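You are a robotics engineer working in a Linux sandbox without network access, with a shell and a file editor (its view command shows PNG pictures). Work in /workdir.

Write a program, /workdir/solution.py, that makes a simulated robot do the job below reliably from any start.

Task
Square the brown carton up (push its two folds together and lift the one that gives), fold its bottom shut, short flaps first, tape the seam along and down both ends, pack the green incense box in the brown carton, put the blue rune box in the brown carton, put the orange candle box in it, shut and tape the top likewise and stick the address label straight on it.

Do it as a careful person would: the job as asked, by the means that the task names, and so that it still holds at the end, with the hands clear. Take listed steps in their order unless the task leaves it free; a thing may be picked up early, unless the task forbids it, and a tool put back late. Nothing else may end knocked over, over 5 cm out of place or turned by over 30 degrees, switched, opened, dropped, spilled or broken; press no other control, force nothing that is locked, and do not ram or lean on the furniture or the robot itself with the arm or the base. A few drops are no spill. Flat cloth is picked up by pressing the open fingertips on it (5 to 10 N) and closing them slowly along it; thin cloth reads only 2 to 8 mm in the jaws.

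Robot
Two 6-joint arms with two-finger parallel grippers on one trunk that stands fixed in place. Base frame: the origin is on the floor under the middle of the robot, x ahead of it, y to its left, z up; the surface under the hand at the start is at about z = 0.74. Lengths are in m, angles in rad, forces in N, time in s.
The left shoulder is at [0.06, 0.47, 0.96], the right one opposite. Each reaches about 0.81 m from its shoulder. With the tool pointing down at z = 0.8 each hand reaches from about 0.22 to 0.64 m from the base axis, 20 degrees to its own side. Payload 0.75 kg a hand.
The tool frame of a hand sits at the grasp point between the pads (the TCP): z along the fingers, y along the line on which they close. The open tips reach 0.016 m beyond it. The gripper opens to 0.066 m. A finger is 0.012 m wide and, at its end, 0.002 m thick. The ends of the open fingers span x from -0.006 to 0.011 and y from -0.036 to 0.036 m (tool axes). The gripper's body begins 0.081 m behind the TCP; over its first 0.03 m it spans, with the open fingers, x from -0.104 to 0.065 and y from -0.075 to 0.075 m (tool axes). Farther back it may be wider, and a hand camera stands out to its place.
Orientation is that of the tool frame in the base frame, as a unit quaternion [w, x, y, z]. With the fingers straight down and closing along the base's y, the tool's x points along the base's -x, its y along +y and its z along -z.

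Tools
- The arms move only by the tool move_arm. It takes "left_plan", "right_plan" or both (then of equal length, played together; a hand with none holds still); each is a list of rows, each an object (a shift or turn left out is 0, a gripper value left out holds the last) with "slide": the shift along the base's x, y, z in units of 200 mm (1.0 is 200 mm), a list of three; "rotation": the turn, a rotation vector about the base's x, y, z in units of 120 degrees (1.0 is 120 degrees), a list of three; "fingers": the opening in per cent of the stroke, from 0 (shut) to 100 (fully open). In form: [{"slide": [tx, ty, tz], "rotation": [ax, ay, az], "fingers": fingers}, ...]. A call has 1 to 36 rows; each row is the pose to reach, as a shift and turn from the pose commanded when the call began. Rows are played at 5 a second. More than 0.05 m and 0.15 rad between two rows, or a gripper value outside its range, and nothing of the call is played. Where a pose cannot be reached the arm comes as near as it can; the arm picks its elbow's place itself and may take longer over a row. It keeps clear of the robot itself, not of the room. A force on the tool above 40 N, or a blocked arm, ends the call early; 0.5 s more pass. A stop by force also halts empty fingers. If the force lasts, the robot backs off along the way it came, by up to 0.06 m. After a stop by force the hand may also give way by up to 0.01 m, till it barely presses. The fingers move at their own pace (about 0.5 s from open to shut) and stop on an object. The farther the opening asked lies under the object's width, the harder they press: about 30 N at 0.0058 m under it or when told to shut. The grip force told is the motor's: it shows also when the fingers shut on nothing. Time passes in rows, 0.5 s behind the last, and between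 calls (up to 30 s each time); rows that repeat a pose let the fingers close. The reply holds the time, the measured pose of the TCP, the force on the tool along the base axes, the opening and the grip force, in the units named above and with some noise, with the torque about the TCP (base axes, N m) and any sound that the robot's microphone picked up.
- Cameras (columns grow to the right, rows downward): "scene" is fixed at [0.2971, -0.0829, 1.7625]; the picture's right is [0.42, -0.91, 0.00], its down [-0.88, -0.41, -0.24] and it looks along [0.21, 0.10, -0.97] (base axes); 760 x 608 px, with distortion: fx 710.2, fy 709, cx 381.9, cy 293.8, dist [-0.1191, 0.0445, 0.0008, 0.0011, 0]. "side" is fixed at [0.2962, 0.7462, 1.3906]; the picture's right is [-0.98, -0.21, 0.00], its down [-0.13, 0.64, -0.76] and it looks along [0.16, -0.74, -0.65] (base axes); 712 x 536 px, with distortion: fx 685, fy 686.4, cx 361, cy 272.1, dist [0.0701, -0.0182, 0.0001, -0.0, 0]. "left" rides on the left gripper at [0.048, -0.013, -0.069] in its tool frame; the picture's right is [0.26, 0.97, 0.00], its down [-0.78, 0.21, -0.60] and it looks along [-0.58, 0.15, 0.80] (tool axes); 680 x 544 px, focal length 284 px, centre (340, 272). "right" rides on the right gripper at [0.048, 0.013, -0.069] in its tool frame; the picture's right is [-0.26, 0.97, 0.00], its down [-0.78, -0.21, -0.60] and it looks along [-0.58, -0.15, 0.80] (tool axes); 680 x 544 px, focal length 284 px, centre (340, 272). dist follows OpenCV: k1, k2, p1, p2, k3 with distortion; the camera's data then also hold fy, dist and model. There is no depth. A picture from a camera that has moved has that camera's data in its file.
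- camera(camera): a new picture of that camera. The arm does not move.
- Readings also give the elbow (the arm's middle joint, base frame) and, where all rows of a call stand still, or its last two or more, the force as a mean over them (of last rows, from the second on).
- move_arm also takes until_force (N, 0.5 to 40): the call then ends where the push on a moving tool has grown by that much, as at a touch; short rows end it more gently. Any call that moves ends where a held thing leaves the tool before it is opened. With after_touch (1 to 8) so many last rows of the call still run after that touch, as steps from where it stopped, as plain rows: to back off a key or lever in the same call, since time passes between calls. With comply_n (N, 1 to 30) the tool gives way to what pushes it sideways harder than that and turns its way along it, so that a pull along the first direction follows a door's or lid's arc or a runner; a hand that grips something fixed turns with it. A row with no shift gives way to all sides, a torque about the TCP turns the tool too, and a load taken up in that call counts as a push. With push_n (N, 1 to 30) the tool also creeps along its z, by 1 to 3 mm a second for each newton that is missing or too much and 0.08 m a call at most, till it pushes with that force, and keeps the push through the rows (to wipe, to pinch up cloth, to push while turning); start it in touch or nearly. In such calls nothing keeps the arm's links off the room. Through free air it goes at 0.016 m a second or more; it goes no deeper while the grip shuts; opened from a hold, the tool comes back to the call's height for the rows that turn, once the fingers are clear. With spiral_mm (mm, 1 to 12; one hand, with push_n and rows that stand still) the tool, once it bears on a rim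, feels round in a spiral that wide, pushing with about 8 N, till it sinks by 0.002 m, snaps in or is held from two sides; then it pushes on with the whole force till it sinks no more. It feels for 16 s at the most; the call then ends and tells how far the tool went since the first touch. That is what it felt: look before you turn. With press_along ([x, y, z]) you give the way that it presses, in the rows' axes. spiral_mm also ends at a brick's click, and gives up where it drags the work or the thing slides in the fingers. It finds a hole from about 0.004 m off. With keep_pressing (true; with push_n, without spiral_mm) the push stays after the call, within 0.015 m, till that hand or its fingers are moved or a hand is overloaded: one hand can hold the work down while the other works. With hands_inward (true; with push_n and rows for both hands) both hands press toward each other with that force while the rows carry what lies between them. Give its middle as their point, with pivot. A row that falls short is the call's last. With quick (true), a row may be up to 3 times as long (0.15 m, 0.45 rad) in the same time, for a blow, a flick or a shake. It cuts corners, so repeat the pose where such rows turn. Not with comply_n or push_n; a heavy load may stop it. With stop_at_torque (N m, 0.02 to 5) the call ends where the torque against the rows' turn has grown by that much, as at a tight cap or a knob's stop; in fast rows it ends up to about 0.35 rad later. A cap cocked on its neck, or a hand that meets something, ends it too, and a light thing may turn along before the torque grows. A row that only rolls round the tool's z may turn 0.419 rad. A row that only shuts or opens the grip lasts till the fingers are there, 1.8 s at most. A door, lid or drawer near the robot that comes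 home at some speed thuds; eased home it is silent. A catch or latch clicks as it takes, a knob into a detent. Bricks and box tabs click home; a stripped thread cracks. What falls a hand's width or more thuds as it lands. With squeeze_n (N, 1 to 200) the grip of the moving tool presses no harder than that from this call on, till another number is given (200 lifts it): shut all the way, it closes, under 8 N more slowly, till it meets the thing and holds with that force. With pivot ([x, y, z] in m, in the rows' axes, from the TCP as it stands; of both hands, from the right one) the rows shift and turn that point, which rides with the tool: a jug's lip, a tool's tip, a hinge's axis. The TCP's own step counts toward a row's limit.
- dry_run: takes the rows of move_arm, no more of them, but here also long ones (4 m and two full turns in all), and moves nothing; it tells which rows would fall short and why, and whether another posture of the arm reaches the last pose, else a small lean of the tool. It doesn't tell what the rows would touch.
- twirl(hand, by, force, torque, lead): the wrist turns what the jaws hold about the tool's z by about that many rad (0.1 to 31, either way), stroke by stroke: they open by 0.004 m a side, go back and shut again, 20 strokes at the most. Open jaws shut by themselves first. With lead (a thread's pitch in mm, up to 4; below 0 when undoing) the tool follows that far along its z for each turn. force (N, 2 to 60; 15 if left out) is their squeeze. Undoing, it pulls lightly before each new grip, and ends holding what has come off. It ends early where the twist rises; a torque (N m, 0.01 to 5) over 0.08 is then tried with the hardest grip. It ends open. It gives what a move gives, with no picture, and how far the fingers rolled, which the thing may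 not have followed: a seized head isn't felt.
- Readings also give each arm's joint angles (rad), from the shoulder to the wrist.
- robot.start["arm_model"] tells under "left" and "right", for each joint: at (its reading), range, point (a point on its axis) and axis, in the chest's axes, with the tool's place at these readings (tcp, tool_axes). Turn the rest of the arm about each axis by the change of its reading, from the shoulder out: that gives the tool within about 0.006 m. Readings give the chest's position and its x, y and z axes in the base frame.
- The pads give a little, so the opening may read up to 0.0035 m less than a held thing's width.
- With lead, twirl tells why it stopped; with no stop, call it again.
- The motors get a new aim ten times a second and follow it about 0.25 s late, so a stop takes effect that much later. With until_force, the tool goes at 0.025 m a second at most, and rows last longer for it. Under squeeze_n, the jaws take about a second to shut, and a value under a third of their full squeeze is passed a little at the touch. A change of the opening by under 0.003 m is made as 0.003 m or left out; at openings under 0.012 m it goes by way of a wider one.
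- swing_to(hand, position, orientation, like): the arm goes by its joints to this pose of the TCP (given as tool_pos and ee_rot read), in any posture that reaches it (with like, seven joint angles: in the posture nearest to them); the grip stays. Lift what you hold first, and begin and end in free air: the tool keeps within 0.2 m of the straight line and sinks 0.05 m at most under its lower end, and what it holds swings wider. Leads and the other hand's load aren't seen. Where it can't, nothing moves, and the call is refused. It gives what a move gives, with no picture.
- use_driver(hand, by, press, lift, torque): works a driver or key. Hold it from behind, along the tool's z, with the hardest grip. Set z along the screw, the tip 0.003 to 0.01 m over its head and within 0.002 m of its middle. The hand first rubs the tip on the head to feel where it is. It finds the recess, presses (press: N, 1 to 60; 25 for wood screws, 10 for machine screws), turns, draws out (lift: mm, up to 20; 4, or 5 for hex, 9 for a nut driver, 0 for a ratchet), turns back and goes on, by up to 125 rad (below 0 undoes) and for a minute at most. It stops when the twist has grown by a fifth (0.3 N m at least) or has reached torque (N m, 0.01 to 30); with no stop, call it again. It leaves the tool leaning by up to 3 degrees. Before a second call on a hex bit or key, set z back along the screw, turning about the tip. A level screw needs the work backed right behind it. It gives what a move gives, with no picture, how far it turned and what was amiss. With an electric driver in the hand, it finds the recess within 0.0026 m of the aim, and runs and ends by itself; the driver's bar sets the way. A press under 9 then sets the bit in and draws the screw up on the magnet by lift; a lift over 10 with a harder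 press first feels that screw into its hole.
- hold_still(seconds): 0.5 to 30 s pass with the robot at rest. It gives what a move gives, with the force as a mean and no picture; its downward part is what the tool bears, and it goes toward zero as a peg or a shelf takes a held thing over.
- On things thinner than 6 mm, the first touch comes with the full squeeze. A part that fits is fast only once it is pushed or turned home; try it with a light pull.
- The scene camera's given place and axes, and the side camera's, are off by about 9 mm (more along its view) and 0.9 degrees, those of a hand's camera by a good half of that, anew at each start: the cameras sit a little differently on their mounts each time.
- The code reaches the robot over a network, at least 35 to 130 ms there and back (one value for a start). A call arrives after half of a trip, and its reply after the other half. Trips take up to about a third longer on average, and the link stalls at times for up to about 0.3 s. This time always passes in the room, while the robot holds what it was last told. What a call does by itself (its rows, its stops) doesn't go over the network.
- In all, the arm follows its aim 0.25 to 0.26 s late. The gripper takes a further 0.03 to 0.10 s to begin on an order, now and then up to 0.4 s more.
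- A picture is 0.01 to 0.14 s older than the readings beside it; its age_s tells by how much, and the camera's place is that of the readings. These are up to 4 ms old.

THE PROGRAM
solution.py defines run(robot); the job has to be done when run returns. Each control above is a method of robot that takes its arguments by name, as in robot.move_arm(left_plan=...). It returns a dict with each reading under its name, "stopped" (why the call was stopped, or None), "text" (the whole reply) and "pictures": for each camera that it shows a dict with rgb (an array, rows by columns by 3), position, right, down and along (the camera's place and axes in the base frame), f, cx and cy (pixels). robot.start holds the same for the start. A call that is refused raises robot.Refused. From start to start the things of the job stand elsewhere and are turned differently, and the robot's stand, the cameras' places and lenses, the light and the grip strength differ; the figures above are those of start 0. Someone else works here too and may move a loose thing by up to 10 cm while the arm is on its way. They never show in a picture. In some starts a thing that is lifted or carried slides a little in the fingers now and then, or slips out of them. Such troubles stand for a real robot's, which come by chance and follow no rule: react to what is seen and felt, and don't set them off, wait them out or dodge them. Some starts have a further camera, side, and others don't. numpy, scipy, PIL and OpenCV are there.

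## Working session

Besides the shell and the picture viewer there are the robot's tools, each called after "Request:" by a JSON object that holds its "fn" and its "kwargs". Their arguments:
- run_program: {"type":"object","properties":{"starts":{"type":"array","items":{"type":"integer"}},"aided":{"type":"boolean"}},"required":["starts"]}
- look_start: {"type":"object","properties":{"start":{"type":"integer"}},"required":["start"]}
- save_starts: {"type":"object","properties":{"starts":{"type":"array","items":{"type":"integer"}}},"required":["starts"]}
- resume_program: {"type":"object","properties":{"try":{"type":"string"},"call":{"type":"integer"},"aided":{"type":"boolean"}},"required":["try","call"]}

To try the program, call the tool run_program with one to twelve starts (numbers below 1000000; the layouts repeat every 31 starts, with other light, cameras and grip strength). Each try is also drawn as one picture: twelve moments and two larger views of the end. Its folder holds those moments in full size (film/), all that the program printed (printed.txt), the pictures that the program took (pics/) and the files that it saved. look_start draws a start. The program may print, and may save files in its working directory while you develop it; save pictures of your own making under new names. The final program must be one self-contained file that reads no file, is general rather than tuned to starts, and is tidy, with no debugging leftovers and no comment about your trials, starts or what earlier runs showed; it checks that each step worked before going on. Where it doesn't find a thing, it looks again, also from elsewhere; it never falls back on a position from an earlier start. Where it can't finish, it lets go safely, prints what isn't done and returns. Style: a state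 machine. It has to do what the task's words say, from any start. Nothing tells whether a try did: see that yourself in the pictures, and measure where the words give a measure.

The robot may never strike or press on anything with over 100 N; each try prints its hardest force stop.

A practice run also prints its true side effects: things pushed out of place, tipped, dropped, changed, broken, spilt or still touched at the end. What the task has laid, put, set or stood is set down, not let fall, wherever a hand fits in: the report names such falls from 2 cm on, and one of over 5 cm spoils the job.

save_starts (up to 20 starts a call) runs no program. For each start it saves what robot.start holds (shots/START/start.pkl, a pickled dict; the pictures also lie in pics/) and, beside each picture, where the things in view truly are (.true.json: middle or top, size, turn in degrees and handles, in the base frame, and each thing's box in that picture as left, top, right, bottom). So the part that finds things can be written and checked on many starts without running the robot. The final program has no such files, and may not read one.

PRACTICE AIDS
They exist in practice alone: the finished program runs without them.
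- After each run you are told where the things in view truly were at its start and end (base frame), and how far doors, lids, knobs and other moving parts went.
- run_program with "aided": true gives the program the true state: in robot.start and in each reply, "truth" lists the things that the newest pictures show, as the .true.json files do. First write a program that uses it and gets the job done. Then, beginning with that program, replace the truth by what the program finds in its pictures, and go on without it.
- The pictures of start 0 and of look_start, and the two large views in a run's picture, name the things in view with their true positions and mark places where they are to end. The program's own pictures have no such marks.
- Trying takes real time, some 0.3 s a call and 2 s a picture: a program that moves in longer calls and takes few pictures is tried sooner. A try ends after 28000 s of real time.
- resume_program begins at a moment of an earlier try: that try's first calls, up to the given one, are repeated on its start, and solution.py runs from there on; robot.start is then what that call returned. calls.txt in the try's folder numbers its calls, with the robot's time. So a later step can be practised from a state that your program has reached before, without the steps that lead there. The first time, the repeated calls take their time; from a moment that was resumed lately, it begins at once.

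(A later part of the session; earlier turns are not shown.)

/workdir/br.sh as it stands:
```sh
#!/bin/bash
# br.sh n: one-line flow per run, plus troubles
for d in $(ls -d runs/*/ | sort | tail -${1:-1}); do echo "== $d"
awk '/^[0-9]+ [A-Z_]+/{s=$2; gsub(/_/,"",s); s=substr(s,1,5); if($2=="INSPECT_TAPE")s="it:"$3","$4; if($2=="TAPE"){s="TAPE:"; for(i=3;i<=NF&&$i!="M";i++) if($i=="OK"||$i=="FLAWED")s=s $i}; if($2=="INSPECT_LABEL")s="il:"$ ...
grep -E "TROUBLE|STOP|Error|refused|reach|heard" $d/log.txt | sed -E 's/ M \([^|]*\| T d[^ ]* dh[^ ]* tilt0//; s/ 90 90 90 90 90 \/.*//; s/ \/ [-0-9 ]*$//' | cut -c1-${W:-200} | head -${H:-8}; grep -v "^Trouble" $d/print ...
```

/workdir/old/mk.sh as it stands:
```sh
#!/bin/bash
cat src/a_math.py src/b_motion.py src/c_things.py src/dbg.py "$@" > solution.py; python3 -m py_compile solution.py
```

Request:
{"fn": "run_program", "kwargs": {"starts": [317,318,319,320,321,322,323,324], "aided": true}}

```text
start 317: the program ran to its end; ended at 1270 s after 738 calls; force stops 0; side effects: none; picture: runs/128_start317/film.png
truly, at the start (base frame, m): brown carton middle [0.453, 0.033, 0.742], turned -84.0 degrees; green incense box middle [0.6, 0.308, 0.762], turned 84.0 degrees; brown carton inside top [0.409, 0.028, 0.818], turned -84.0 degrees; blue rune box middle [0.663, -0.436, 0.765], turned 105.0 degrees; orange candle box middle [0.575, -0.485, 0.774], turned 116.0 degrees; address label middle [0.466, 0.328, 0.824], turned 81.0 degrees; brown carton back bottom flap middle [0.381, -0.126, 0.751], turned to 0.0 degrees (shut 90.0, open 0.0); brown carton back wall middle [0.469, -0.116, 0.751], turned to 178.0 degrees (shut 90.0, open 0.0); red tape gun middle [0.506, -0.355, 0.778], turned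 -150.0 degrees; brown carton left bottom flap middle [0.365, 0.059, 0.748], turned to 0.0 degrees (shut 90.0, open 0.0); brown carton back top flap middle [0.558, -0.107, 0.751], turned to 0.0 degrees (shut 90.0, open 0.0); brown carton front bottom flap middle [0.365, 0.023, 0.742], turned to 0.0 degrees (shut 90.0, open 0.0); brown carton left wall middle [0.449, 0.068, 0.748], turned to 2.0 degrees (shut 90.0, open 0.0); tape gun board middle [0.526, -0.412, 0.744], turned 110.0 degrees; label feeder middle [0.441, 0.332, 0.786], turned 81.0 degrees; brown carton left top flap middle [0.534, 0.077, 0.748], turned to 0.0 degrees (shut 90.0, open 0.0)
truly, at the end (base frame, m): brown carton middle [0.443, 0.071, 0.792], turned -17.0 degrees; green incense box middle [0.421, -0.047, 0.76], turned 163.0 degrees; brown carton inside top [0.421, -0.002, 0.748], turned -17.0 degrees; blue rune box middle [0.47, 0.003, 0.763], turned 162.0 degrees; orange candle box middle [0.386, 0.034, 0.772], turned -108.0 degrees; address label middle [0.431, 0.02, 0.845], turned 74.0 degrees; brown carton left top flap middle [0.351, 0.019, 0.839], turned to 89.9 degrees (shut 90.0, open 0.0); brown carton left wall middle [0.314, 0.03, 0.792], turned to 89.9 degrees (shut 90.0, open 0.0); brown carton back top flap middle [0.41, -0.039, 0.843], turned to 89.9 degrees (shut 90.0, open 0.0); brown carton back wall middle [0.399, -0.076, 0.792], turned to 90.1 degrees (shut 90.0, open 0.0); brown carton front top flap middle [0.432, 0.035, 0.843], turned to 90.2 degrees (shut 90.0, open 0.0); label feeder middle [0.441, 0.332, 0.786], turned 81.0 degrees; brown carton left bottom flap middle [0.351, 0.019, 0.745], turned to 89.7 degrees (shut 90.0, open 0.0); brown carton back bottom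 flap middle [0.41, -0.039, 0.742], turned to 90.0 degrees (shut 90.0, open 0.0); red tape gun middle [0.505, -0.351, 0.778], turned -151.0 degrees; brown carton right top flap middle [0.492, -0.023, 0.839], turned to 89.9 degrees (shut 90.0, open 0.0)
truly, parts that move: brown carton back bottom flap turns from 90 (shut) to 0 (open) degrees: 0 at the start, -0.5 to 90.3 on the way, 90 at the end; brown carton back wall turns from 90 (shut) to 0 (open) degrees: 178 at the start, 71 to 178 on the way, 90.1 at the end; brown carton left bottom flap turns from 90 (shut) to 0 (open) degrees: 0 at the start, -21 to 90.9 on the way, 89.7 at the end; brown carton back top flap turns from 90 (shut) to 0 (open) degrees: 0 at the start, -42.4 to 90.3 on the way, 89.9 at the end; brown carton front bottom flap turns from 90 (shut) to 0 (open) degrees: 0 at the start, -0.3 to 90.3 on the way, 90 at the end; brown carton left wall turns from 90 (shut) to 0 (open) degrees: 2 at the start, 2 to 109.1 on the way, 89.9 at the end; brown carton left top flap turns from 90 (shut) to 0 (open) degrees: 0 at the start, -40.7 to 96.1 on the way, 89.9 at the end; brown carton front top flap turns from 90 (shut) to 0 (open) degrees: 0 at the start, -39.1 to 90.3 on the way, 90.2 at the end
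The job is done.

start 318: the program ran to its end; ended at 1232 s after 691 calls; force stops 0; side effects: none; picture: runs/128_start318/film.png
truly, at the start (base frame, m): green incense box middle [0.365, 0.335, 0.762], turned -87.0 degrees; brown carton inside top [0.422, 0.021, 0.818], turned -105.0 degrees; blue rune box middle [0.437, -0.35, 0.765], turned -94.0 degrees; orange candle box middle [0.537, -0.333, 0.774], turned -83.0 degrees; address label middle [0.5, 0.335, 0.824], turned -90.0 degrees; brown carton back bottom flap middle [0.34, -0.112, 0.751], turned to 0.0 degrees (shut 90.0, open 0.0); brown carton right bottom flap middle [0.335, -0.147, 0.744], turned to -0.0 degrees (shut 90.0, open 0.0); brown carton back wall middle [0.426, -0.135, 0.751], turned to 178.0 degrees (shut 90.0, open 0.0); brown carton left bottom flap middle [0.392, 0.065, 0.748], turned to 0.0 degrees (shut 90.0, open 0.0); brown carton right wall middle [0.417, -0.169, 0.744], turned to 2.0 degrees (shut 90.0, open 0.0); brown carton front bottom flap middle [0.379, 0.033, 0.742], turned to 0.0 degrees (shut 90.0, open 0.0); brown carton left wall middle [0.474, 0.043, 0.748], turned to 2.0 degrees (shut 90.0, open 0.0); brown carton back top flap middle [0.512, -0.159, 0.751], turned to 0.0 degrees (shut 90.0, open 0.0); brown carton right top flap middle [0.499, -0.192, 0.744], turned to -0.0 degrees (shut 90.0, open 0.0); label feeder middle [0.526, 0.335, 0.786], turned -90.0 degrees; order board middle [0.465, 0.335, 0.744], turned -90.0 degrees
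truly, at the end (base frame, m): brown carton middle [0.54, -0.046, 0.792], turned -56.0 degrees; brown carton inside top [0.476, -0.088, 0.748], turned -56.0 degrees; blue rune box middle [0.519, -0.111, 0.763], turned -56.0 degrees; orange candle box middle [0.471, -0.038, 0.772], turned 33.0 degrees; address label middle [0.494, -0.072, 0.845], turned -145.0 degrees; brown carton back wall middle [0.412, -0.131, 0.792], turned to 90.3 degrees (shut 90.0, open 0.0); brown carton back top flap middle [0.444, -0.11, 0.843], turned to 89.9 degrees (shut 90.0, open 0.0); brown carton left top flap middle [0.435, -0.027, 0.839], turned to 89.9 degrees (shut 90.0, open 0.0); brown carton right top flap middle [0.517, -0.15, 0.839], turned to 89.9 degrees (shut 90.0, open 0.0); brown carton left wall middle [0.414, 0.005, 0.792], turned to 89.7 degrees (shut 90.0, open 0.0); brown carton back bottom flap middle [0.444, -0.11, 0.742], turned to 90.0 degrees (shut 90.0, open 0.0); brown carton front top flap middle [0.508, -0.067, 0.843], turned to 90.2 degrees (shut 90.0, open 0.0); order board middle [0.465, 0.335, 0.744], turned -90.0 degrees; brown carton left bottom flap middle [0.435, -0.027, 0.745], turned to 89.7 degrees (shut 90.0, open 0.0); brown carton right wall middle [0.538, -0.182, 0.792], turned to 89.7 degrees (shut 90.0, open 0.0); label feeder middle [0.526, 0.335, 0.786], turned -90.0 degrees
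truly, parts that move: brown carton back bottom flap turns from 90 (shut) to 0 (open) degrees: 0 at the start, 0 to 90.3 on the way, 90 at the end; brown carton right bottom flap turns from 90 (shut) to 0 (open) degrees: -0 at the start, -22.2 to 99.9 on the way, 89.7 at the end; brown carton back wall turns from 90 (shut) to 0 (open) degrees: 178 at the start, 70.9 to 178 on the way, 90.3 at the end; brown carton left bottom flap turns from 90 (shut) to 0 (open) degrees: 0 at the start, -21.3 to 92.5 on the way, 89.7 at the end; brown carton right wall turns from 90 (shut) to 0 (open) degrees: 2 at the start, 2 to 109.1 on the way, 89.7 at the end; brown carton front bottom flap turns from 90 (shut) to 0 (open) degrees: 0 at the start, -0.3 to 90.3 on the way, 90 at the end; brown carton left wall turns from 90 (shut) to 0 (open) degrees: 2 at the start, 2 to 109.1 on the way, 89.7 at the end; brown carton back top flap turns from 90 (shut) to 0 (open) degrees: 0 at the start, -40.4 to 90.3 on the way, 89.9 at the end
The job is done.

start 319: the program ran to its end; ended at 1364 s after 747 calls; force stops 0; side effects: none; picture: runs/128_start319/film.png
truly, at the start (base frame, m): brown carton middle [0.44, 0.048, 0.742], turned -79.0 degrees; green incense box middle [0.534, 0.221, 0.762], turned 1.0 degrees; brown carton inside top [0.396, 0.04, 0.818], turned -79.0 degrees; blue rune box middle [0.595, -0.504, 0.765], turned 80.0 degrees; orange candle box middle [0.494, -0.509, 0.774], turned 91.0 degrees; address label middle [0.539, 0.356, 0.824], turned -2.0 degrees; brown carton back bottom flap middle [0.382, -0.116, 0.751], turned to 0.0 degrees (shut 90.0, open 0.0); brown carton left bottom flap middle [0.35, 0.066, 0.748], turned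 to 0.0 degrees (shut 90.0, open 0.0); brown carton left wall middle [0.433, 0.083, 0.748], turned to 2.0 degrees (shut 90.0, open 0.0); brown carton front bottom flap middle [0.353, 0.031, 0.742], turned to 0.0 degrees (shut 90.0, open 0.0); brown carton back wall middle [0.469, -0.099, 0.751], turned to 178.0 degrees (shut 90.0, open 0.0); brown carton left top flap middle [0.517, 0.099, 0.748], turned to 0.0 degrees (shut 90.0, open 0.0); brown carton front top flap middle [0.527, 0.066, 0.742], turned to 0.0 degrees (shut 90.0, open 0.0); brown carton back top flap middle [0.556, -0.081, 0.751], turned to 0.0 degrees (shut 90.0, open 0.0); red tape gun middle [0.489, -0.362, 0.778], turned -175.0 degrees; order board middle [0.538, 0.321, 0.744], turned -2.0 degrees
truly, at the end (base frame, m): brown carton middle [0.537, -0.05, 0.792], turned -57.0 degrees; green incense box middle [0.439, -0.117, 0.76], turned -54.0 degrees; brown carton inside top [0.473, -0.092, 0.748], turned -57.0 degrees; blue rune box middle [0.513, -0.115, 0.763], turned 123.0 degrees; address label middle [0.453, -0.104, 0.845], turned -147.0 degrees; brown carton back wall middle [0.409, -0.134, 0.792], turned to 90.1 degrees (shut 90.0, open 0.0); brown carton back top flap middle [0.441, -0.113, 0.843], turned to 90.1 degrees (shut 90.0, open 0.0); brown carton left top flap middle [0.432, -0.03, 0.839], turned to 89.8 degrees (shut 90.0, open 0.0); brown carton right top flap middle [0.513, -0.153, 0.839], turned to 89.8 degrees (shut 90.0, open 0.0); brown carton left wall middle [0.411, 0.002, 0.792], turned to 89.9 degrees (shut 90.0, open 0.0); red tape gun middle [0.476, -0.37, 0.778], turned -177.0 degrees; brown carton back bottom flap middle [0.441, -0.113, 0.742], turned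 to 90.0 degrees (shut 90.0, open 0.0); brown carton front top flap middle [0.505, -0.071, 0.843], turned to 90.1 degrees (shut 90.0, open 0.0); brown carton left bottom flap middle [0.432, -0.03, 0.745], turned to 89.7 degrees (shut 90.0, open 0.0); brown carton right wall middle [0.534, -0.185, 0.792], turned to 89.9 degrees (shut 90.0, open 0.0); tape gun board middle [0.482, -0.423, 0.744], turned 85.0 degrees
truly, parts that move: brown carton back bottom flap turns from 90 (shut) to 0 (open) degrees: 0 at the start, 0 to 90.3 on the way, 90 at the end; brown carton left bottom flap turns from 90 (shut) to 0 (open) degrees: 0 at the start, -22.1 to 97.9 on the way, 89.7 at the end; brown carton left wall turns from 90 (shut) to 0 (open) degrees: 2 at the start, 2 to 109.8 on the way, 89.9 at the end; brown carton front bottom flap turns from 90 (shut) to 0 (open) degrees: 0 at the start, -1 to 90.3 on the way, 90 at the end; brown carton back wall turns from 90 (shut) to 0 (open) degrees: 178 at the start, 70.2 to 178 on the way, 90.1 at the end; brown carton left top flap turns from 90 (shut) to 0 (open) degrees: 0 at the start, -41.8 to 99 on the way, 89.8 at the end; brown carton front top flap turns from 90 (shut) to 0 (open) degrees: 0 at the start, -39 to 90.3 on the way, 90.1 at the end; brown carton back top flap turns from 90 (shut) to 0 (open) degrees: 0 at the start, -41.9 to 90.3 on the way, 90.1 at the end
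The job is done.

start 320: the program ran to its end; ended at 1272 s after 711 calls; force stops 0; side effects: none; picture: runs/128_start320/film.png
truly, at the start (base frame, m): green incense box middle [0.378, 0.273, 0.762], turned -71.0 degrees; brown carton inside top [0.341, -0.019, 0.818], turned -86.0 degrees; blue rune box middle [0.34, -0.569, 0.765], turned -4.0 degrees; orange candle box middle [0.323, -0.469, 0.774], turned 7.0 degrees; address label middle [0.508, 0.309, 0.824], turned -74.0 degrees; brown carton left wall middle [0.383, 0.019, 0.748], turned to 2.0 degrees (shut 90.0, open 0.0); brown carton left bottom flap middle [0.298, 0.014, 0.748], turned to 0.0 degrees (shut 90.0, open 0.0); brown carton front bottom flap middle [0.297, -0.022, 0.742], turned to 0.0 degrees (shut 90.0, open 0.0); brown carton left top flap middle [0.468, 0.025, 0.748], turned to 0.0 degrees (shut 90.0, open 0.0); brown carton front top flap middle [0.474, -0.01, 0.742], turned to 0.0 degrees (shut 90.0, open 0.0); brown carton back bottom flap middle [0.307, -0.171, 0.751], turned to 0.0 degrees (shut 90.0, open 0.0); brown carton back wall middle [0.395, -0.165, 0.751], turned to 178.0 degrees (shut 90.0, open 0.0); order board middle [0.474, 0.3, 0.744], turned -74.0 degrees; brown carton back top flap middle [0.484, -0.159, 0.751], turned to 0.0 degrees (shut 90.0, open 0.0); label feeder middle [0.533, 0.317, 0.786], turned -74.0 degrees; red tape gun middle [0.468, -0.447, 0.778], turned 101.0 degrees
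truly, at the end (base frame, m): brown carton middle [0.537, -0.051, 0.792], turned -56.0 degrees; green incense box middle [0.443, -0.131, 0.76], turned -57.0 degrees; blue rune box middle [0.516, -0.117, 0.763], turned 122.0 degrees; orange candle box middle [0.466, -0.041, 0.772], turned -147.0 degrees; address label middle [0.495, -0.082, 0.845], turned -145.0 degrees; brown carton back wall middle [0.41, -0.137, 0.792], turned to 90.1 degrees (shut 90.0, open 0.0); brown carton back top flap middle [0.442, -0.116, 0.843], turned to 89.9 degrees (shut 90.0, open 0.0); brown carton left top flap middle [0.432, -0.033, 0.839], turned to 89.9 degrees (shut 90.0, open 0.0); brown carton right top flap middle [0.515, -0.155, 0.839], turned to 89.9 degrees (shut 90.0, open 0.0); brown carton left wall middle [0.411, -0.001, 0.792], turned to 89.9 degrees (shut 90.0, open 0.0); brown carton back bottom flap middle [0.442, -0.116, 0.742], turned to 90.0 degrees (shut 90.0, open 0.0); brown carton front top flap middle [0.506, -0.072, 0.843], turned to 90.2 degrees (shut 90.0, open 0.0); order board middle [0.474, 0.3, 0.744], turned -74.0 degrees; brown carton left bottom flap middle [0.432, -0.033, 0.745], turned to 89.7 degrees (shut 90.0, open 0.0); tape gun board middle [0.407, -0.448, 0.744], turned 1.0 degrees; brown carton right wall middle [0.536, -0.187, 0.792], turned to 89.9 degrees (shut 90.0, open 0.0)
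truly, parts that move: brown carton left wall turns from 90 (shut) to 0 (open) degrees: 2 at the start, 2 to 108.9 on the way, 89.9 at the end; brown carton left bottom flap turns from 90 (shut) to 0 (open) degrees: 0 at the start, -21.8 to 92.2 on the way, 89.7 at the end; brown carton front bottom flap turns from 90 (shut) to 0 (open) degrees: 0 at the start, -1.1 to 90.3 on the way, 90 at the end; brown carton left top flap turns from 90 (shut) to 0 (open) degrees: 0 at the start, -40.7 to 95.5 on the way, 89.9 at the end; brown carton front top flap turns from 90 (shut) to 0 (open) degrees: 0 at the start, -35 to 90.3 on the way, 90.2 at the end; brown carton back bottom flap turns from 90 (shut) to 0 (open) degrees: 0 at the start, -0.6 to 90.3 on the way, 90 at the end; brown carton back wall turns from 90 (shut) to 0 (open) degrees: 178 at the start, 71.1 to 178 on the way, 90.1 at the end; brown carton back top flap turns from 90 (shut) to 0 (open) degrees: 0 at the start, -41.6 to 90.3 on the way, 89.9 at the end
The job is done.

start 321: the program ran to its end; ended at 1329 s after 721 calls; force stops 0; side effects: none; picture: runs/128_start321/film.png
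truly, at the start (base frame, m): brown carton middle [0.492, 0.033, 0.742], turned -91.0 degrees; green incense box middle [0.415, 0.285, 0.762], turned -87.0 degrees; brown carton inside top [0.447, 0.034, 0.818], turned -91.0 degrees; blue rune box middle [0.485, -0.582, 0.765], turned 2.0 degrees; orange candle box middle [0.458, -0.484, 0.774], turned 13.0 degrees; address label middle [0.55, 0.285, 0.824], turned -90.0 degrees; brown carton back bottom flap middle [0.401, -0.115, 0.751], turned to 0.0 degrees (shut 90.0, open 0.0); brown carton back wall middle [0.49, -0.116, 0.751], turned to 178.0 degrees (shut 90.0, open 0.0); brown carton left bottom flap middle [0.407, 0.07, 0.748], turned to 0.0 degrees (shut 90.0, open 0.0); brown carton back top flap middle [0.579, -0.118, 0.751], turned to 0.0 degrees (shut 90.0, open 0.0); brown carton front bottom flap middle [0.403, 0.035, 0.742], turned to 0.0 degrees (shut 90.0, open 0.0); brown carton left wall middle [0.492, 0.069, 0.748], turned to 2.0 degrees (shut 90.0, open 0.0); red tape gun middle [0.601, -0.448, 0.778], turned 107.0 degrees; brown carton front top flap middle [0.58, 0.032, 0.742], turned to 0.0 degrees (shut 90.0, open 0.0); tape gun board middle [0.54, -0.454, 0.744], turned 7.0 degrees; brown carton left top flap middle [0.577, 0.068, 0.748], turned to 0.0 degrees (shut 90.0, open 0.0)
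truly, at the end (base frame, m): brown carton middle [0.542, -0.051, 0.792], turned -57.0 degrees; green incense box middle [0.431, -0.118, 0.76], turned -60.0 degrees; brown carton inside top [0.478, -0.093, 0.748], turned -57.0 degrees; blue rune box middle [0.52, -0.117, 0.763], turned 123.0 degrees; orange candle box middle [0.472, -0.044, 0.772], turned -147.0 degrees; address label middle [0.498, -0.076, 0.845], turned -147.0 degrees; brown carton back wall middle [0.413, -0.135, 0.792], turned to 90.2 degrees (shut 90.0, open 0.0); brown carton back top flap middle [0.445, -0.114, 0.843], turned to 89.9 degrees (shut 90.0, open 0.0); brown carton left top flap middle [0.438, -0.031, 0.839], turned to 89.9 degrees (shut 90.0, open 0.0); brown carton right top flap middle [0.518, -0.155, 0.839], turned to 89.9 degrees (shut 90.0, open 0.0); brown carton left wall middle [0.417, 0.001, 0.792], turned to 89.8 degrees (shut 90.0, open 0.0); brown carton back bottom flap middle [0.445, -0.114, 0.742], turned to 90.0 degrees (shut 90.0, open 0.0); brown carton front top flap middle [0.51, -0.072, 0.843], turned to 90.2 degrees (shut 90.0, open 0.0); brown carton left bottom flap middle [0.438, -0.031, 0.745], turned to 89.7 degrees (shut 90.0, open 0.0); brown carton right wall middle [0.538, -0.187, 0.792], turned to 89.8 degrees (shut 90.0, open 0.0); order board middle [0.515, 0.285, 0.744], turned -90.0 degrees
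truly, parts that move: brown carton back bottom flap turns from 90 (shut) to 0 (open) degrees: 0 at the start, -0.5 to 90.3 on the way, 90 at the end; brown carton back wall turns from 90 (shut) to 0 (open) degrees: 178 at the start, 71.3 to 178 on the way, 90.2 at the end; brown carton left bottom flap turns from 90 (shut) to 0 (open) degrees: 0 at the start, -21.4 to 90 on the way, 89.7 at the end; brown carton back top flap turns from 90 (shut) to 0 (open) degrees: 0 at the start, -38.4 to 90.3 on the way, 89.9 at the end; brown carton front bottom flap turns from 90 (shut) to 0 (open) degrees: 0 at the start, 0 to 90.3 on the way, 90 at the end; brown carton left wall turns from 90 (shut) to 0 (open) degrees: 2 at the start, 2 to 108.7 on the way, 89.8 at the end; brown carton front top flap turns from 90 (shut) to 0 (open) degrees: 0 at the start, -35.3 to 90.3 on the way, 90.2 at the end; brown carton left top flap turns from 90 (shut) to 0 (open) degrees: 0 at the start, -40.5 to 94.8 on the way, 89.9 at the end
Trouble as I tried to pick a box up: the green incense box is not where it was
The job is done.

start 322: the program ran to its end; ended at 1226 s after 702 calls; force stops 0; side effects: none; picture: runs/128_start322/film.png
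truly, at the start (base frame, m): brown carton middle [0.421, 0.036, 0.742], turned -88.0 degrees; green incense box middle [0.43, 0.415, 0.762], turned -179.0 degrees; brown carton inside top [0.377, 0.035, 0.818], turned -88.0 degrees; blue rune box middle [0.604, -0.456, 0.765], turned 91.0 degrees; orange candle box middle [0.507, -0.482, 0.774], turned 102.0 degrees; address label middle [0.425, 0.28, 0.824], turned 178.0 degrees; label feeder middle [0.424, 0.254, 0.786], turned 178.0 degrees; brown carton left wall middle [0.42, 0.071, 0.748], turned to 2.0 degrees (shut 90.0, open 0.0); brown carton left bottom flap middle [0.336, 0.069, 0.748], turned to 0.0 degrees (shut 90.0, open 0.0); brown carton left top flap middle [0.505, 0.074, 0.748], turned to 0.0 degrees (shut 90.0, open 0.0); brown carton front bottom flap middle [0.333, 0.034, 0.742], turned to 0.0 degrees (shut 90.0, open 0.0); brown carton front top flap middle [0.51, 0.039, 0.742], turned to 0.0 degrees (shut 90.0, open 0.0); order board middle [0.426, 0.315, 0.744], turned 178.0 degrees; brown carton back bottom flap middle [0.337, -0.116, 0.751], turned to 0.0 degrees (shut 90.0, open 0.0); brown carton back wall middle [0.425, -0.114, 0.751], turned to 178.0 degrees (shut 90.0, open 0.0); brown carton back top flap middle [0.514, -0.111, 0.751], turned to 0.0 degrees (shut 90.0, open 0.0)
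truly, at the end (base frame, m): brown carton middle [0.538, -0.044, 0.792], turned -55.0 degrees; green incense box middle [0.439, -0.111, 0.76], turned 124.0 degrees; blue rune box middle [0.52, -0.111, 0.763], turned -56.0 degrees; orange candle box middle [0.471, -0.038, 0.772], turned -147.0 degrees; address label middle [0.496, -0.069, 0.845], turned -143.0 degrees; brown carton back top flap middle [0.443, -0.11, 0.843], turned to 89.9 degrees (shut 90.0, open 0.0); brown carton back wall middle [0.412, -0.132, 0.792], turned to 90.2 degrees (shut 90.0, open 0.0); label feeder middle [0.424, 0.254, 0.786], turned 178.0 degrees; brown carton left top flap middle [0.433, -0.027, 0.839], turned to 89.9 degrees (shut 90.0, open 0.0); order board middle [0.426, 0.315, 0.744], turned 178.0 degrees; red tape gun middle [0.478, -0.336, 0.778], turned -165.0 degrees; brown carton right top flap middle [0.517, -0.148, 0.839], turned to 89.9 degrees (shut 90.0, open 0.0); brown carton left wall middle [0.411, 0.004, 0.792], turned to 89.8 degrees (shut 90.0, open 0.0); brown carton back bottom flap middle [0.443, -0.11, 0.742], turned to 90.0 degrees (shut 90.0, open 0.0); brown carton front top flap middle [0.507, -0.065, 0.843], turned to 90.2 degrees (shut 90.0, open 0.0); brown carton left bottom flap middle [0.433, -0.027, 0.745], turned to 89.7 degrees (shut 90.0, open 0.0)
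truly, parts that move: brown carton left wall turns from 90 (shut) to 0 (open) degrees: 2 at the start, 2 to 107 on the way, 89.8 at the end; brown carton left bottom flap turns from 90 (shut) to 0 (open) degrees: 0 at the start, -22.2 to 97.2 on the way, 89.7 at the end; brown carton left top flap turns from 90 (shut) to 0 (open) degrees: 0 at the start, -41.5 to 96.6 on the way, 89.9 at the end; brown carton front bottom flap turns from 90 (shut) to 0 (open) degrees: 0 at the start, 0 to 90.3 on the way, 90 at the end; brown carton front top flap turns from 90 (shut) to 0 (open) degrees: 0 at the start, -38 to 90.3 on the way, 90.2 at the end; brown carton back bottom flap turns from 90 (shut) to 0 (open) degrees: 0 at the start, 0 to 90.3 on the way, 90 at the end; brown carton back wall turns from 90 (shut) to 0 (open) degrees: 178 at the start, 73 to 178 on the way, 90.2 at the end; brown carton back top flap turns from 90 (shut) to 0 (open) degrees: 0 at the start, -39.9 to 90.3 on the way, 89.9 at the end
The job is done.

start 323: the program ran to its end; ended at 1278 s after 732 calls; force stops 0; side effects: none; picture: runs/128_start323/film.png
truly, at the start (base frame, m): brown carton middle [0.465, 0.085, 0.742], turned -90.0 degrees; green incense box middle [0.408, 0.453, 0.762], turned -174.0 degrees; brown carton inside top [0.42, 0.085, 0.818], turned -90.0 degrees; blue rune box middle [0.663, -0.45, 0.765], turned 102.0 degrees; orange candle box middle [0.572, -0.493, 0.774], turned 113.0 degrees; address label middle [0.416, 0.318, 0.824], turned -177.0 degrees; brown carton back bottom flap middle [0.376, -0.065, 0.751], turned to 0.0 degrees (shut 90.0, open 0.0); label feeder middle [0.418, 0.292, 0.786], turned -177.0 degrees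; brown carton back wall middle [0.465, -0.065, 0.751], turned to 178.0 degrees (shut 90.0, open 0.0); brown carton left bottom flap middle [0.38, 0.12, 0.748], turned to 0.0 degrees (shut 90.0, open 0.0); brown carton left wall middle [0.465, 0.12, 0.748], turned to 2.0 degrees (shut 90.0, open 0.0); brown carton front bottom flap middle [0.376, 0.085, 0.742], turned to 0.0 degrees (shut 90.0, open 0.0); order board middle [0.414, 0.353, 0.744], turned -177.0 degrees; brown carton back top flap middle [0.554, -0.065, 0.751], turned to 0.0 degrees (shut 90.0, open 0.0); brown carton left top flap middle [0.55, 0.12, 0.748], turned to 0.0 degrees (shut 90.0, open 0.0); brown carton front top flap middle [0.554, 0.085, 0.742], turned to 0.0 degrees (shut 90.0, open 0.0)
truly, at the end (base frame, m): brown carton middle [0.539, -0.046, 0.792], turned -57.0 degrees; green incense box middle [0.441, -0.118, 0.76], turned 120.0 degrees; brown carton inside top [0.475, -0.088, 0.748], turned -57.0 degrees; blue rune box middle [0.514, -0.112, 0.763], turned 123.0 degrees; orange candle box middle [0.468, -0.038, 0.772], turned -147.0 degrees; address label middle [0.494, -0.072, 0.845], turned -147.0 degrees; label feeder middle [0.418, 0.292, 0.786], turned -177.0 degrees; brown carton back wall middle [0.411, -0.131, 0.792], turned to 90.1 degrees (shut 90.0, open 0.0); brown carton back top flap middle [0.443, -0.11, 0.843], turned to 89.9 degrees (shut 90.0, open 0.0); brown carton left top flap middle [0.434, -0.027, 0.839], turned to 89.9 degrees (shut 90.0, open 0.0); order board middle [0.414, 0.353, 0.744], turned -177.0 degrees; brown carton left wall middle [0.413, 0.005, 0.792], turned to 89.9 degrees (shut 90.0, open 0.0); brown carton right top flap middle [0.515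, -0.15, 0.839], turned to 89.9 degrees (shut 90.0, open 0.0); brown carton back bottom flap middle [0.443, -0.11, 0.742], turned to 90.0 degrees (shut 90.0, open 0.0); brown carton front top flap middle [0.507, -0.067, 0.843], turned to 90.2 degrees (shut 90.0, open 0.0); brown carton left bottom flap middle [0.434, -0.027, 0.745], turned to 89.7 degrees (shut 90.0, open 0.0)
truly, parts that move: brown carton back bottom flap turns from 90 (shut) to 0 (open) degrees: 0 at the start, 0 to 90.3 on the way, 90 at the end; brown carton back wall turns from 90 (shut) to 0 (open) degrees: 178 at the start, 71.1 to 178 on the way, 90.1 at the end; brown carton left bottom flap turns from 90 (shut) to 0 (open) degrees: 0 at the start, -22.3 to 91 on the way, 89.7 at the end; brown carton left wall turns from 90 (shut) to 0 (open) degrees: 2 at the start, 2 to 108.9 on the way, 89.9 at the end; brown carton front bottom flap turns from 90 (shut) to 0 (open) degrees: 0 at the start, -0.3 to 90.3 on the way, 90 at the end; brown carton back top flap turns from 90 (shut) to 0 (open) degrees: 0 at the start, -40 to 90.3 on the way, 89.9 at the end; brown carton left top flap turns from 90 (shut) to 0 (open) degrees: 0 at the start, -42.2 to 97.4 on the way, 89.9 at the end; brown carton front top flap turns from 90 (shut) to 0 (open) degrees: 0 at the start, -40.6 to 90.3 on the way, 90.2 at the end
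Trouble as I tried to square the carton: the carton has stayed flat
The job is done.

start 324: the program ran to its end; ended at 1224 s after 727 calls; force stops 0; side effects: none; picture: runs/128_start324/film.png
truly, at the start (base frame, m): brown carton middle [0.415, 0.048, 0.742], turned -79.0 degrees; green incense box middle [0.359, 0.326, 0.762], turned -88.0 degrees; brown carton inside top [0.372, 0.039, 0.818], turned -79.0 degrees; blue rune box middle [0.568, -0.501, 0.765], turned 72.0 degrees; orange candle box middle [0.467, -0.493, 0.774], turned 83.0 degrees; address label middle [0.494, 0.325, 0.824], turned -91.0 degrees; brown carton back bottom flap middle [0.358, -0.116, 0.751], turned to 0.0 degrees (shut 90.0, open 0.0); brown carton back wall middle [0.445, -0.099, 0.751], turned to 178.0 degrees (shut 90.0, open 0.0); brown carton back top flap middle [0.532, -0.081, 0.751], turned to 0.0 degrees (shut 90.0, open 0.0); brown carton left bottom flap middle [0.325, 0.066, 0.748], turned to 0.0 degrees (shut 90.0, open 0.0); brown carton left wall middle [0.408, 0.083, 0.748], turned to 2.0 degrees (shut 90.0, open 0.0); red tape gun middle [0.482, -0.347, 0.778], turned 177.0 degrees; brown carton front bottom flap middle [0.328, 0.031, 0.742], turned to 0.0 degrees (shut 90.0, open 0.0); brown carton left top flap middle [0.492, 0.099, 0.748], turned to 0.0 degrees (shut 90.0, open 0.0); brown carton front top flap middle [0.502, 0.066, 0.742], turned to 0.0 degrees (shut 90.0, open 0.0); order board middle [0.459, 0.325, 0.744], turned -91.0 degrees
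truly, at the end (base frame, m): brown carton middle [0.536, -0.046, 0.792], turned -56.0 degrees; green incense box middle [0.44, -0.124, 0.76], turned -58.0 degrees; brown carton inside top [0.472, -0.089, 0.748], turned -56.0 degrees; blue rune box middle [0.512, -0.112, 0.763], turned 124.0 degrees; address label middle [0.489, -0.071, 0.845], turned -145.0 degrees; brown carton back top flap middle [0.44, -0.111, 0.843], turned to 89.9 degrees (shut 90.0, open 0.0); brown carton back wall middle [0.408, -0.132, 0.792], turned to 90.2 degrees (shut 90.0, open 0.0); brown carton left top flap middle [0.431, -0.028, 0.839], turned to 89.9 degrees (shut 90.0, open 0.0); brown carton right top flap middle [0.513, -0.15, 0.839], turned to 89.9 degrees (shut 90.0, open 0.0); brown carton left wall middle [0.409, 0.004, 0.792], turned to 89.8 degrees (shut 90.0, open 0.0); red tape gun middle [0.487, -0.348, 0.778], turned 177.0 degrees; brown carton back bottom flap middle [0.44, -0.111, 0.742], turned to 90.0 degrees (shut 90.0, open 0.0); brown carton front top flap middle [0.504, -0.067, 0.843], turned to 90.2 degrees (shut 90.0, open 0.0); order board middle [0.459, 0.325, 0.744], turned -91.0 degrees; brown carton left bottom flap middle [0.431, -0.028, 0.745], turned to 89.7 degrees (shut 90.0, open 0.0); brown carton right wall middle [0.534, -0.182, 0.792], turned to 89.8 degrees (shut 90.0, open 0.0)
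truly, parts that move: brown carton back bottom flap turns from 90 (shut) to 0 (open) degrees: 0 at the start, -0.9 to 90.3 on the way, 90 at the end; brown carton back wall turns from 90 (shut) to 0 (open) degrees: 178 at the start, 70.9 to 178 on the way, 90.2 at the end; brown carton back top flap turns from 90 (shut) to 0 (open) degrees: 0 at the start, -39.7 to 90.3 on the way, 89.9 at the end; brown carton left bottom flap turns from 90 (shut) to 0 (open) degrees: 0 at the start, -21.9 to 90.3 on the way, 89.7 at the end; brown carton left wall turns from 90 (shut) to 0 (open) degrees: 2 at the start, 2 to 109.1 on the way, 89.8 at the end; brown carton front bottom flap turns from 90 (shut) to 0 (open) degrees: 0 at the start, -0.7 to 90.3 on the way, 90 at the end; brown carton left top flap turns from 90 (shut) to 0 (open) degrees: 0 at the start, -42 to 96.4 on the way, 89.9 at the end; brown carton front top flap turns from 90 (shut) to 0 (open) degrees: 0 at the start, -39 to 90.3 on the way, 90.2 at the end
The job is done.
```

```bash
cd /workdir; ./br.sh 8 | sed -E 's/SURVE //; s/PICK STOW PICK STOW PICK STOW/PACK/; s/SHORT LONGF CREAS/FLAPS/g; s/STAND SPREA SPREA/OPEN/'
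```

```text
== runs/128_start317/
SQUAR STAND TRUEU BEND FLAPS TURN TAKEG TAPE:OK it:##0.42,##0.52 PUTGU TURN TIPOV OPEN PACK FLAPS TURN TAKEG TAPE:OK it:##0.48,##0.55 PUTGU TURN PEEL STICK il:True addre(-3,-24,53)1 M0.1 
The job is done.
== runs/128_start318/
LINEU SQUAR STAND BEND FLAPS TURN TAKEG TAPE:OK it:##0.62,##0.49 PUTGU TURN TIPOV OPEN PACK FLAPS TURN TAKEG TAPE:OK it:##0.62,##0.49 PUTGU PEEL STICK il:True addre(4,-24,53)1 M1.0 
The job is done.
== runs/128_start319/
SQUAR STAND BEND FLAPS TURN TAKEG TAPE:OK it:##0.52,##0.51 PUTGU TURN TIPOV OPEN PACK FLAPS TURN TAKEG TAPE:FLAWED it:##0.44,##0.56 TAPE:OK it:##0.27,##0.58 PUTGU PEEL STICK il:True addre(1,23,53)-0 M-0.1 
The job is done.
== runs/128_start320/
LINEU SQUAR STAND TRUEU BEND FLAPS TURN TAKEG TAPE:OK it:##0.62,##0.52 PUTGU TURN TIPOV OPEN PACK FLAPS TURN TAKEG TAPE:OK it:##0.49,##0.58 PUTGU PEEL STICK il:True addre(-2,-24,53)1 M0.7 
The job is done.
== runs/128_start321/
LINEU SQUAR STAND TRUEU BEND FLAPS TURN TAKEG TAPE:OK it:##0.51,##0.53 PUTGU TURN TIPOV OPEN PICK!397 RECOV PACK FLAPS TURN TAKEG TAPE:OK it:##0.43,##0.47 PUTGU PEEL STICK il:True addre(3,-26,53)0 M0.2 
397 PICK TROUBLE #405 the green incense box is not where it was ['pick', 'come_to', 'confirm'] last0.00 90 -40 -42 -38 -35
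  #605 swing_to was refused: it found no way there; nothing moved
The job is done.
== runs/128_start322/
LINEU SQUAR STAND TRUEU BEND FLAPS TURN TAKEG TAPE:OK it:##0.56,##0.54 PUTGU TURN TIPOV OPEN PACK FLAPS TURN TAKEG TAPE:OK it:##0.51,##0.58 PUTGU PEEL STICK il:True addre(3,-28,53)2 M2.4 
The job is done.
== runs/128_start323/
LINEU SQUAR!64 RECOV LINEU SQUAR STAND BEND FLAPS TURN TAKEG TAPE:OK it:##0.56,##0.47 PUTGU TURN TIPOV OPEN PACK FLAPS TURN TAKEG TAPE:OK it:##0.56,##0.53 PUTGU PEEL STICK il:True addre(3,-25,53)-0 M-0.2 
64 SQUARE TROUBLE #83 the carton has stayed flat ['square'] cf0.92 feel(3,0) last0.92 2 0 0 0 -0
The job is done.
== runs/128_start324/
LINEU SQUAR STAND BEND FLAPS TURN TAKEG TAPE:OK it:##0.54,##0.55 PUTGU TURN TIPOV OPEN PACK FLAPS TURN TAKEG TAPE:OK it:##0.54,##0.61 PUTGU PEEL STICK il:True addre(5,-24,53)1 M1.0 
  #672 swing_to was refused: it found no way there; nothing moved
The job is done.
```

```bash
cd /workdir && ls && cat fin.sh mk.sh && wc -l p/*.py && ls -d runs/* 2>/dev/null | tail -5
```

```text
__pycache__
al.py
an1.py
an10.py
an11.py
an12.py
an2.py
an3.py
an4.py
an5.py
an6.py
an7.py
an8.py
an9.py
br.sh
ck.py
core.py
crop.py
e1.py
ed.py
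ex
fin.sh
fl.sh
last.sh
lib.py
mk.sh
mosaic.py
off.py
old
p
par.sh
pics
rd.py
res.sh
runs
sent.py
shots
show.sh
sl.sh
sm.sh
solution.py
src
start0
t1.py
t10.py
t11.py
t12.py
t13.py
t14.py
t15.py
t16.py
t17.py
t18.py
t19.py
t2.py
t20.py
t21.py
t22.py
t23.py
t24.py
t25.py
t26.py
t27.py
t28.py
t29.py
t3.py
t30.py
t31.py
t32.py
t33.py
t4.py
t40.py
t41.py
t42.py
t43.py
t44.py
t45.py
t46.py
t47.py
t48.py
t5.py
t50.py
t51.py
t52.py
t53.py
t54.py
t55.py
t56.py
t57.py
t58.py
t59.py
t6.py
t60.py
t61.py
t62.py
t63.py
t64.py
t65.py
t66.py
t67.py
t68.py
t69.py
t7.py
t8.py
t8b.py
t9.py
un.py
v
wrapl.py
#!/bin/bash
cat p/[a-y]_*.py > solution.py; python3 -m py_compile solution.py; awk 'length>120{print "long", NR}' solution.py; md5sum solution.py; wc -l solution.py
#!/bin/bash
cat p/[a-y]_*.py p/z_dbg.py "$@" > solution.py; python3 -m py_compile solution.py
   246 p/a_math.py
   248 p/b_things.py
   299 p/c_sight.py
   260 p/d_motion.py
   142 p/e_plan.py
   327 p/f_cell.py
   455 p/g_carton.py
   362 p/h_tape.py
   270 p/i_pack.py
   220 p/j_job.py
   116 p/z_dbg.py
  2945 total
runs/128_start320
runs/128_start321
runs/128_start322
runs/128_start323
runs/128_start324
```

```bash
cd /workdir && cp -r p old/p_128 && ./fin.sh && cp solution.py old/solution_128.py && cat p/j_job.py
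```

```text
cc6a91b1673b336f466db71fe551c24d  solution.py
2829 solution.py


# ------------------------------------------------------------------ the job

class State(Enum):
    SURVEY = "find the things"
    LINE_UP = "line the flat carton up"
    SQUARE = "square the carton"
    STAND = "stand the carton up"
    TRUE_UP = "shear the carton till it is true"
    TURN = "turn the carton"
    BEND = "bend the short flaps"
    SHORT_FLAPS = "fold the short flaps"
    LONG_FLAPS = "fold the long flaps"
    CREASE = "press the long flaps in"
    TAKE_GUN = "take the tape gun"
    TAPE = "tape the seam"
    PUT_GUN = "put the tape gun back"
    INSPECT_TAPE = "inspect the tape"
    TIP_OVER = "tip the carton over"
    SPREAD = "spread the top flaps"
    PICK = "pick a box up"
    STOW = "put a box into the carton"
    PEEL = "take the label"
    STICK = "stick the label on"
    INSPECT_LABEL = "inspect the label"
    RECOVER = "let go and look again"
    DONE = "done"


class Job(PackWork):
    """The state machine. Each state acts and looks at the outcome; what is seen decides on the next state."""

    PATIENCE = 15       # visits to any one state

    def __init__(self, robot):
        super().__init__(robot)
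        self.surveyed = self.tape_laid = self.labelled = False
        self.goal = None                # the place that the carton is to be taken to
        self.guises = []                # the carton before and after the step that went wrong
        self.dropped = []               # boxes that have slipped from the fingers
        self.strips = []                # whether each of those on the seam in work has sounded right
        self.tries = 0                  # that are left with the present grip on the tape gun
        self.visits = Counter()

    # -------------------------------------------------------------- transitions

    @property
    def holder(self):
        return next((arm for arm in self.arms if arm.thing), None)

    @property
    def unpacked(self):
        return [box for box in self.boxes if box not in self.carton.contents]

    def unspread(self):
        """Two opposite flaps that are still in the way of packing, if any."""
        pairs = (("far", "near"), ("left", "right"))
        return next((names for names in pairs if max(map(self.carton.flap, names)) > -25), None)

    def off_station(self):
        """The station if the carton stands too far from it; else None."""
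        shift, turn = self.footing.gap(self.station())
        return None if shift < 0.03 and turn < rad(9) else self.station()

    def by_way_of(self, place, state):
        """That state, unless the carton has to be taken to a place first."""
        self.goal = place
        return state if place is None else State.LINE_UP if self.carton.lying else State.TURN

    def due(self):
        """The state that comes next, by what is known of the things."""
        carton, held = self.carton, self.holder and self.holder.thing
        if not self.surveyed:
            return State.SURVEY
        folded = min(carton.flap("near"), carton.flap("far"))
        if self.tape_laid:
            return State.INSPECT_TAPE
        if held is self.gun:
            return State.TAPE if self.tries and not carton.taped and folded >= CREASED else State.PUT_GUN
        if held:
            return State.STICK if held is self.label else State.STOW
        if self.gun_home:
            return State.TAKE_GUN
        if carton.lying and carton.skew < 65:
            return self.by_way_of(self.berth() if carton.skew < 20 else None, State.SQUARE)
        if carton.lying:
            return State.STAND
        if carton.skew < 87 - 4 * self.visits[State.TRUE_UP] and carton.flap("left") < BENT:
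            return State.TRUE_UP
        if carton.bottom_shut and self.unpacked:
            return self.by_way_of(self.off_station(), State.SPREAD if self.unspread() else State.PICK)
        if not carton.taped:
            tucked = min(carton.flap("left"), carton.flap("right"))
            if tucked < max(45, 58 - 4 * self.visits[State.SHORT_FLAPS]):
                loose = tucked < BENT and not carton.bottom_shut
                return self.by_way_of(self.off_station(), State.BEND if loose else State.SHORT_FLAPS)
            if folded < CREASED:
                return self.by_way_of(self.off_station(), State.LONG_FLAPS if folded < BENT else State.CREASE)
            return self.by_way_of(self.taping_place(), State.TAKE_GUN)
        if not carton.bottom_shut:
            return self.by_way_of(self.tipping_place(), State.TIP_OVER)
        if self.label_laid:
            return State.INSPECT_LABEL
        return State.DONE if self.labelled else self.by_way_of(self.labelling_place(), State.PEEL)

    # -------------------------------------------------------------- actions

    def do(self, state):
        actions = {
            State.SURVEY: self.begin,
            State.LINE_UP: lambda: self.line_up(self.goal),
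            State.SQUARE: self.square,
            State.STAND: self.stand,
            State.TRUE_UP: self.stand,
            State.TURN: lambda: self.turn(self.goal),
            State.BEND: self.bend_short_flaps,
            State.SHORT_FLAPS: self.fold_short_flaps,
            State.LONG_FLAPS: self.fold_long_flaps,
            State.CREASE: self.crease_long_flaps,
            State.TAKE_GUN: self.arm_with_gun,
            State.TAPE: self.seal,
            State.PUT_GUN: self.put_gun_back,
            State.INSPECT_TAPE: self.inspect_tape,
            State.TIP_OVER: self.tip_over,
            State.SPREAD: lambda: self.spread(self.unspread()),
            State.PICK: lambda: self.pick(self.unpacked[0]),
            State.STOW: lambda: self.stow(self.holder),
            State.PEEL: self.peel,
            State.STICK: self.stick,
            State.INSPECT_LABEL: self.inspect_label,
            State.RECOVER: self.recover,
        }
        actions[state]()

    def begin(self):
        for arm in self.arms:
            self.resume(arm)
        self.rest()
        self.survey()
        self.surveyed = True

    def arm_with_gun(self):
        self.tries = 3
        self.take_gun()

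    def seal(self):
        """Lay a strip; every other one with less push on the carton, lest the flaps that it stands on give way.

        With the seam out of reach, the gun is to go back for a fresh start.
        """
        self.tries -= 1
        try:
            self.strips.append(self.tape(13 if len(self.strips) % 2 else 22))
        except NoWay:
            self.tries = 0
            raise
        self.tape_laid = True

    def inspect_tape(self):
        """One sound strip will do. Flawed ones mend each other, so less is asked the more there are."""
        covered, down_the_end = self.look_at_tape()
        count, self.tape_laid = len(self.strips), False
        if covered and (down_the_end or count > 4) and (self.strips[-1] or count > 2):
            self.carton.taped, self.strips = True, []

    def inspect_label(self):
        self.labelled, self.label_laid = self.label_is_on(), False

    def recover(self):
        """Let go of what is not being carried, draw back, and look what has become of things."""
        for arm in self.arms:
            if arm.thing and arm.thing is not self.label and arm.width < 0.005:
                self.dropped += [arm.thing] * (arm.thing in self.boxes)
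                arm.carry(None)
            if not arm.thing and (arm.width > 0.001 or self.label_laid):
                self.grip([arm], min(STROKE, arm.width + 0.02))
            self.withdraw(arm)
            self.resume(arm)
        if self.surveyed:
            self.reread(self.guises)
        while self.dropped:
            self.retrieve(self.dropped[0])
            self.dropped.pop(0)

    def wind_up(self):
        """Put back what is still held, take the hands clear and say what is not done."""
        carton = self.carton
        for action in (self.put_gun_back if self.right.thing is self.gun else
                       lambda: self.holder and self.put_down(self.holder), self.rest):
            try:
                action()
            except FAULTS as trouble:
                print(f"Trouble as I wound up: {trouble}")
        done = {"square the carton": carton.skew > 65, "shut and tape its bottom": carton.bottom_shut or carton.taped,
                **{f"pack the {box.name}": box in carton.contents for box in self.boxes},
                "shut and tape its top": carton.bottom_shut and carton.taped, "stick the label on": self.labelled,
                "put the tape gun back": not self.gun_home}
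        undone = [step for step, is_done in done.items() if not is_done]
        print("Not done: " + "; ".join(undone) if undone else "The job is done.")

    def run(self):
        state = self.due()
        while state is not State.DONE and self.visits[state] < self.PATIENCE:
            self.visits[state] += 1
            before = self.carton.guise
            try:
                self.do(state)
                before = self.carton.guise
                state = self.due()
            except FAULTS as trouble:
                print(f"Trouble as I tried to {state.value}: {trouble}")
                if state is not State.RECOVER:
                    self.guises = [self.carton.guise, before]
                state = State.RECOVER
        self.wind_up()


def run(robot):
    Job(robot).run()
```

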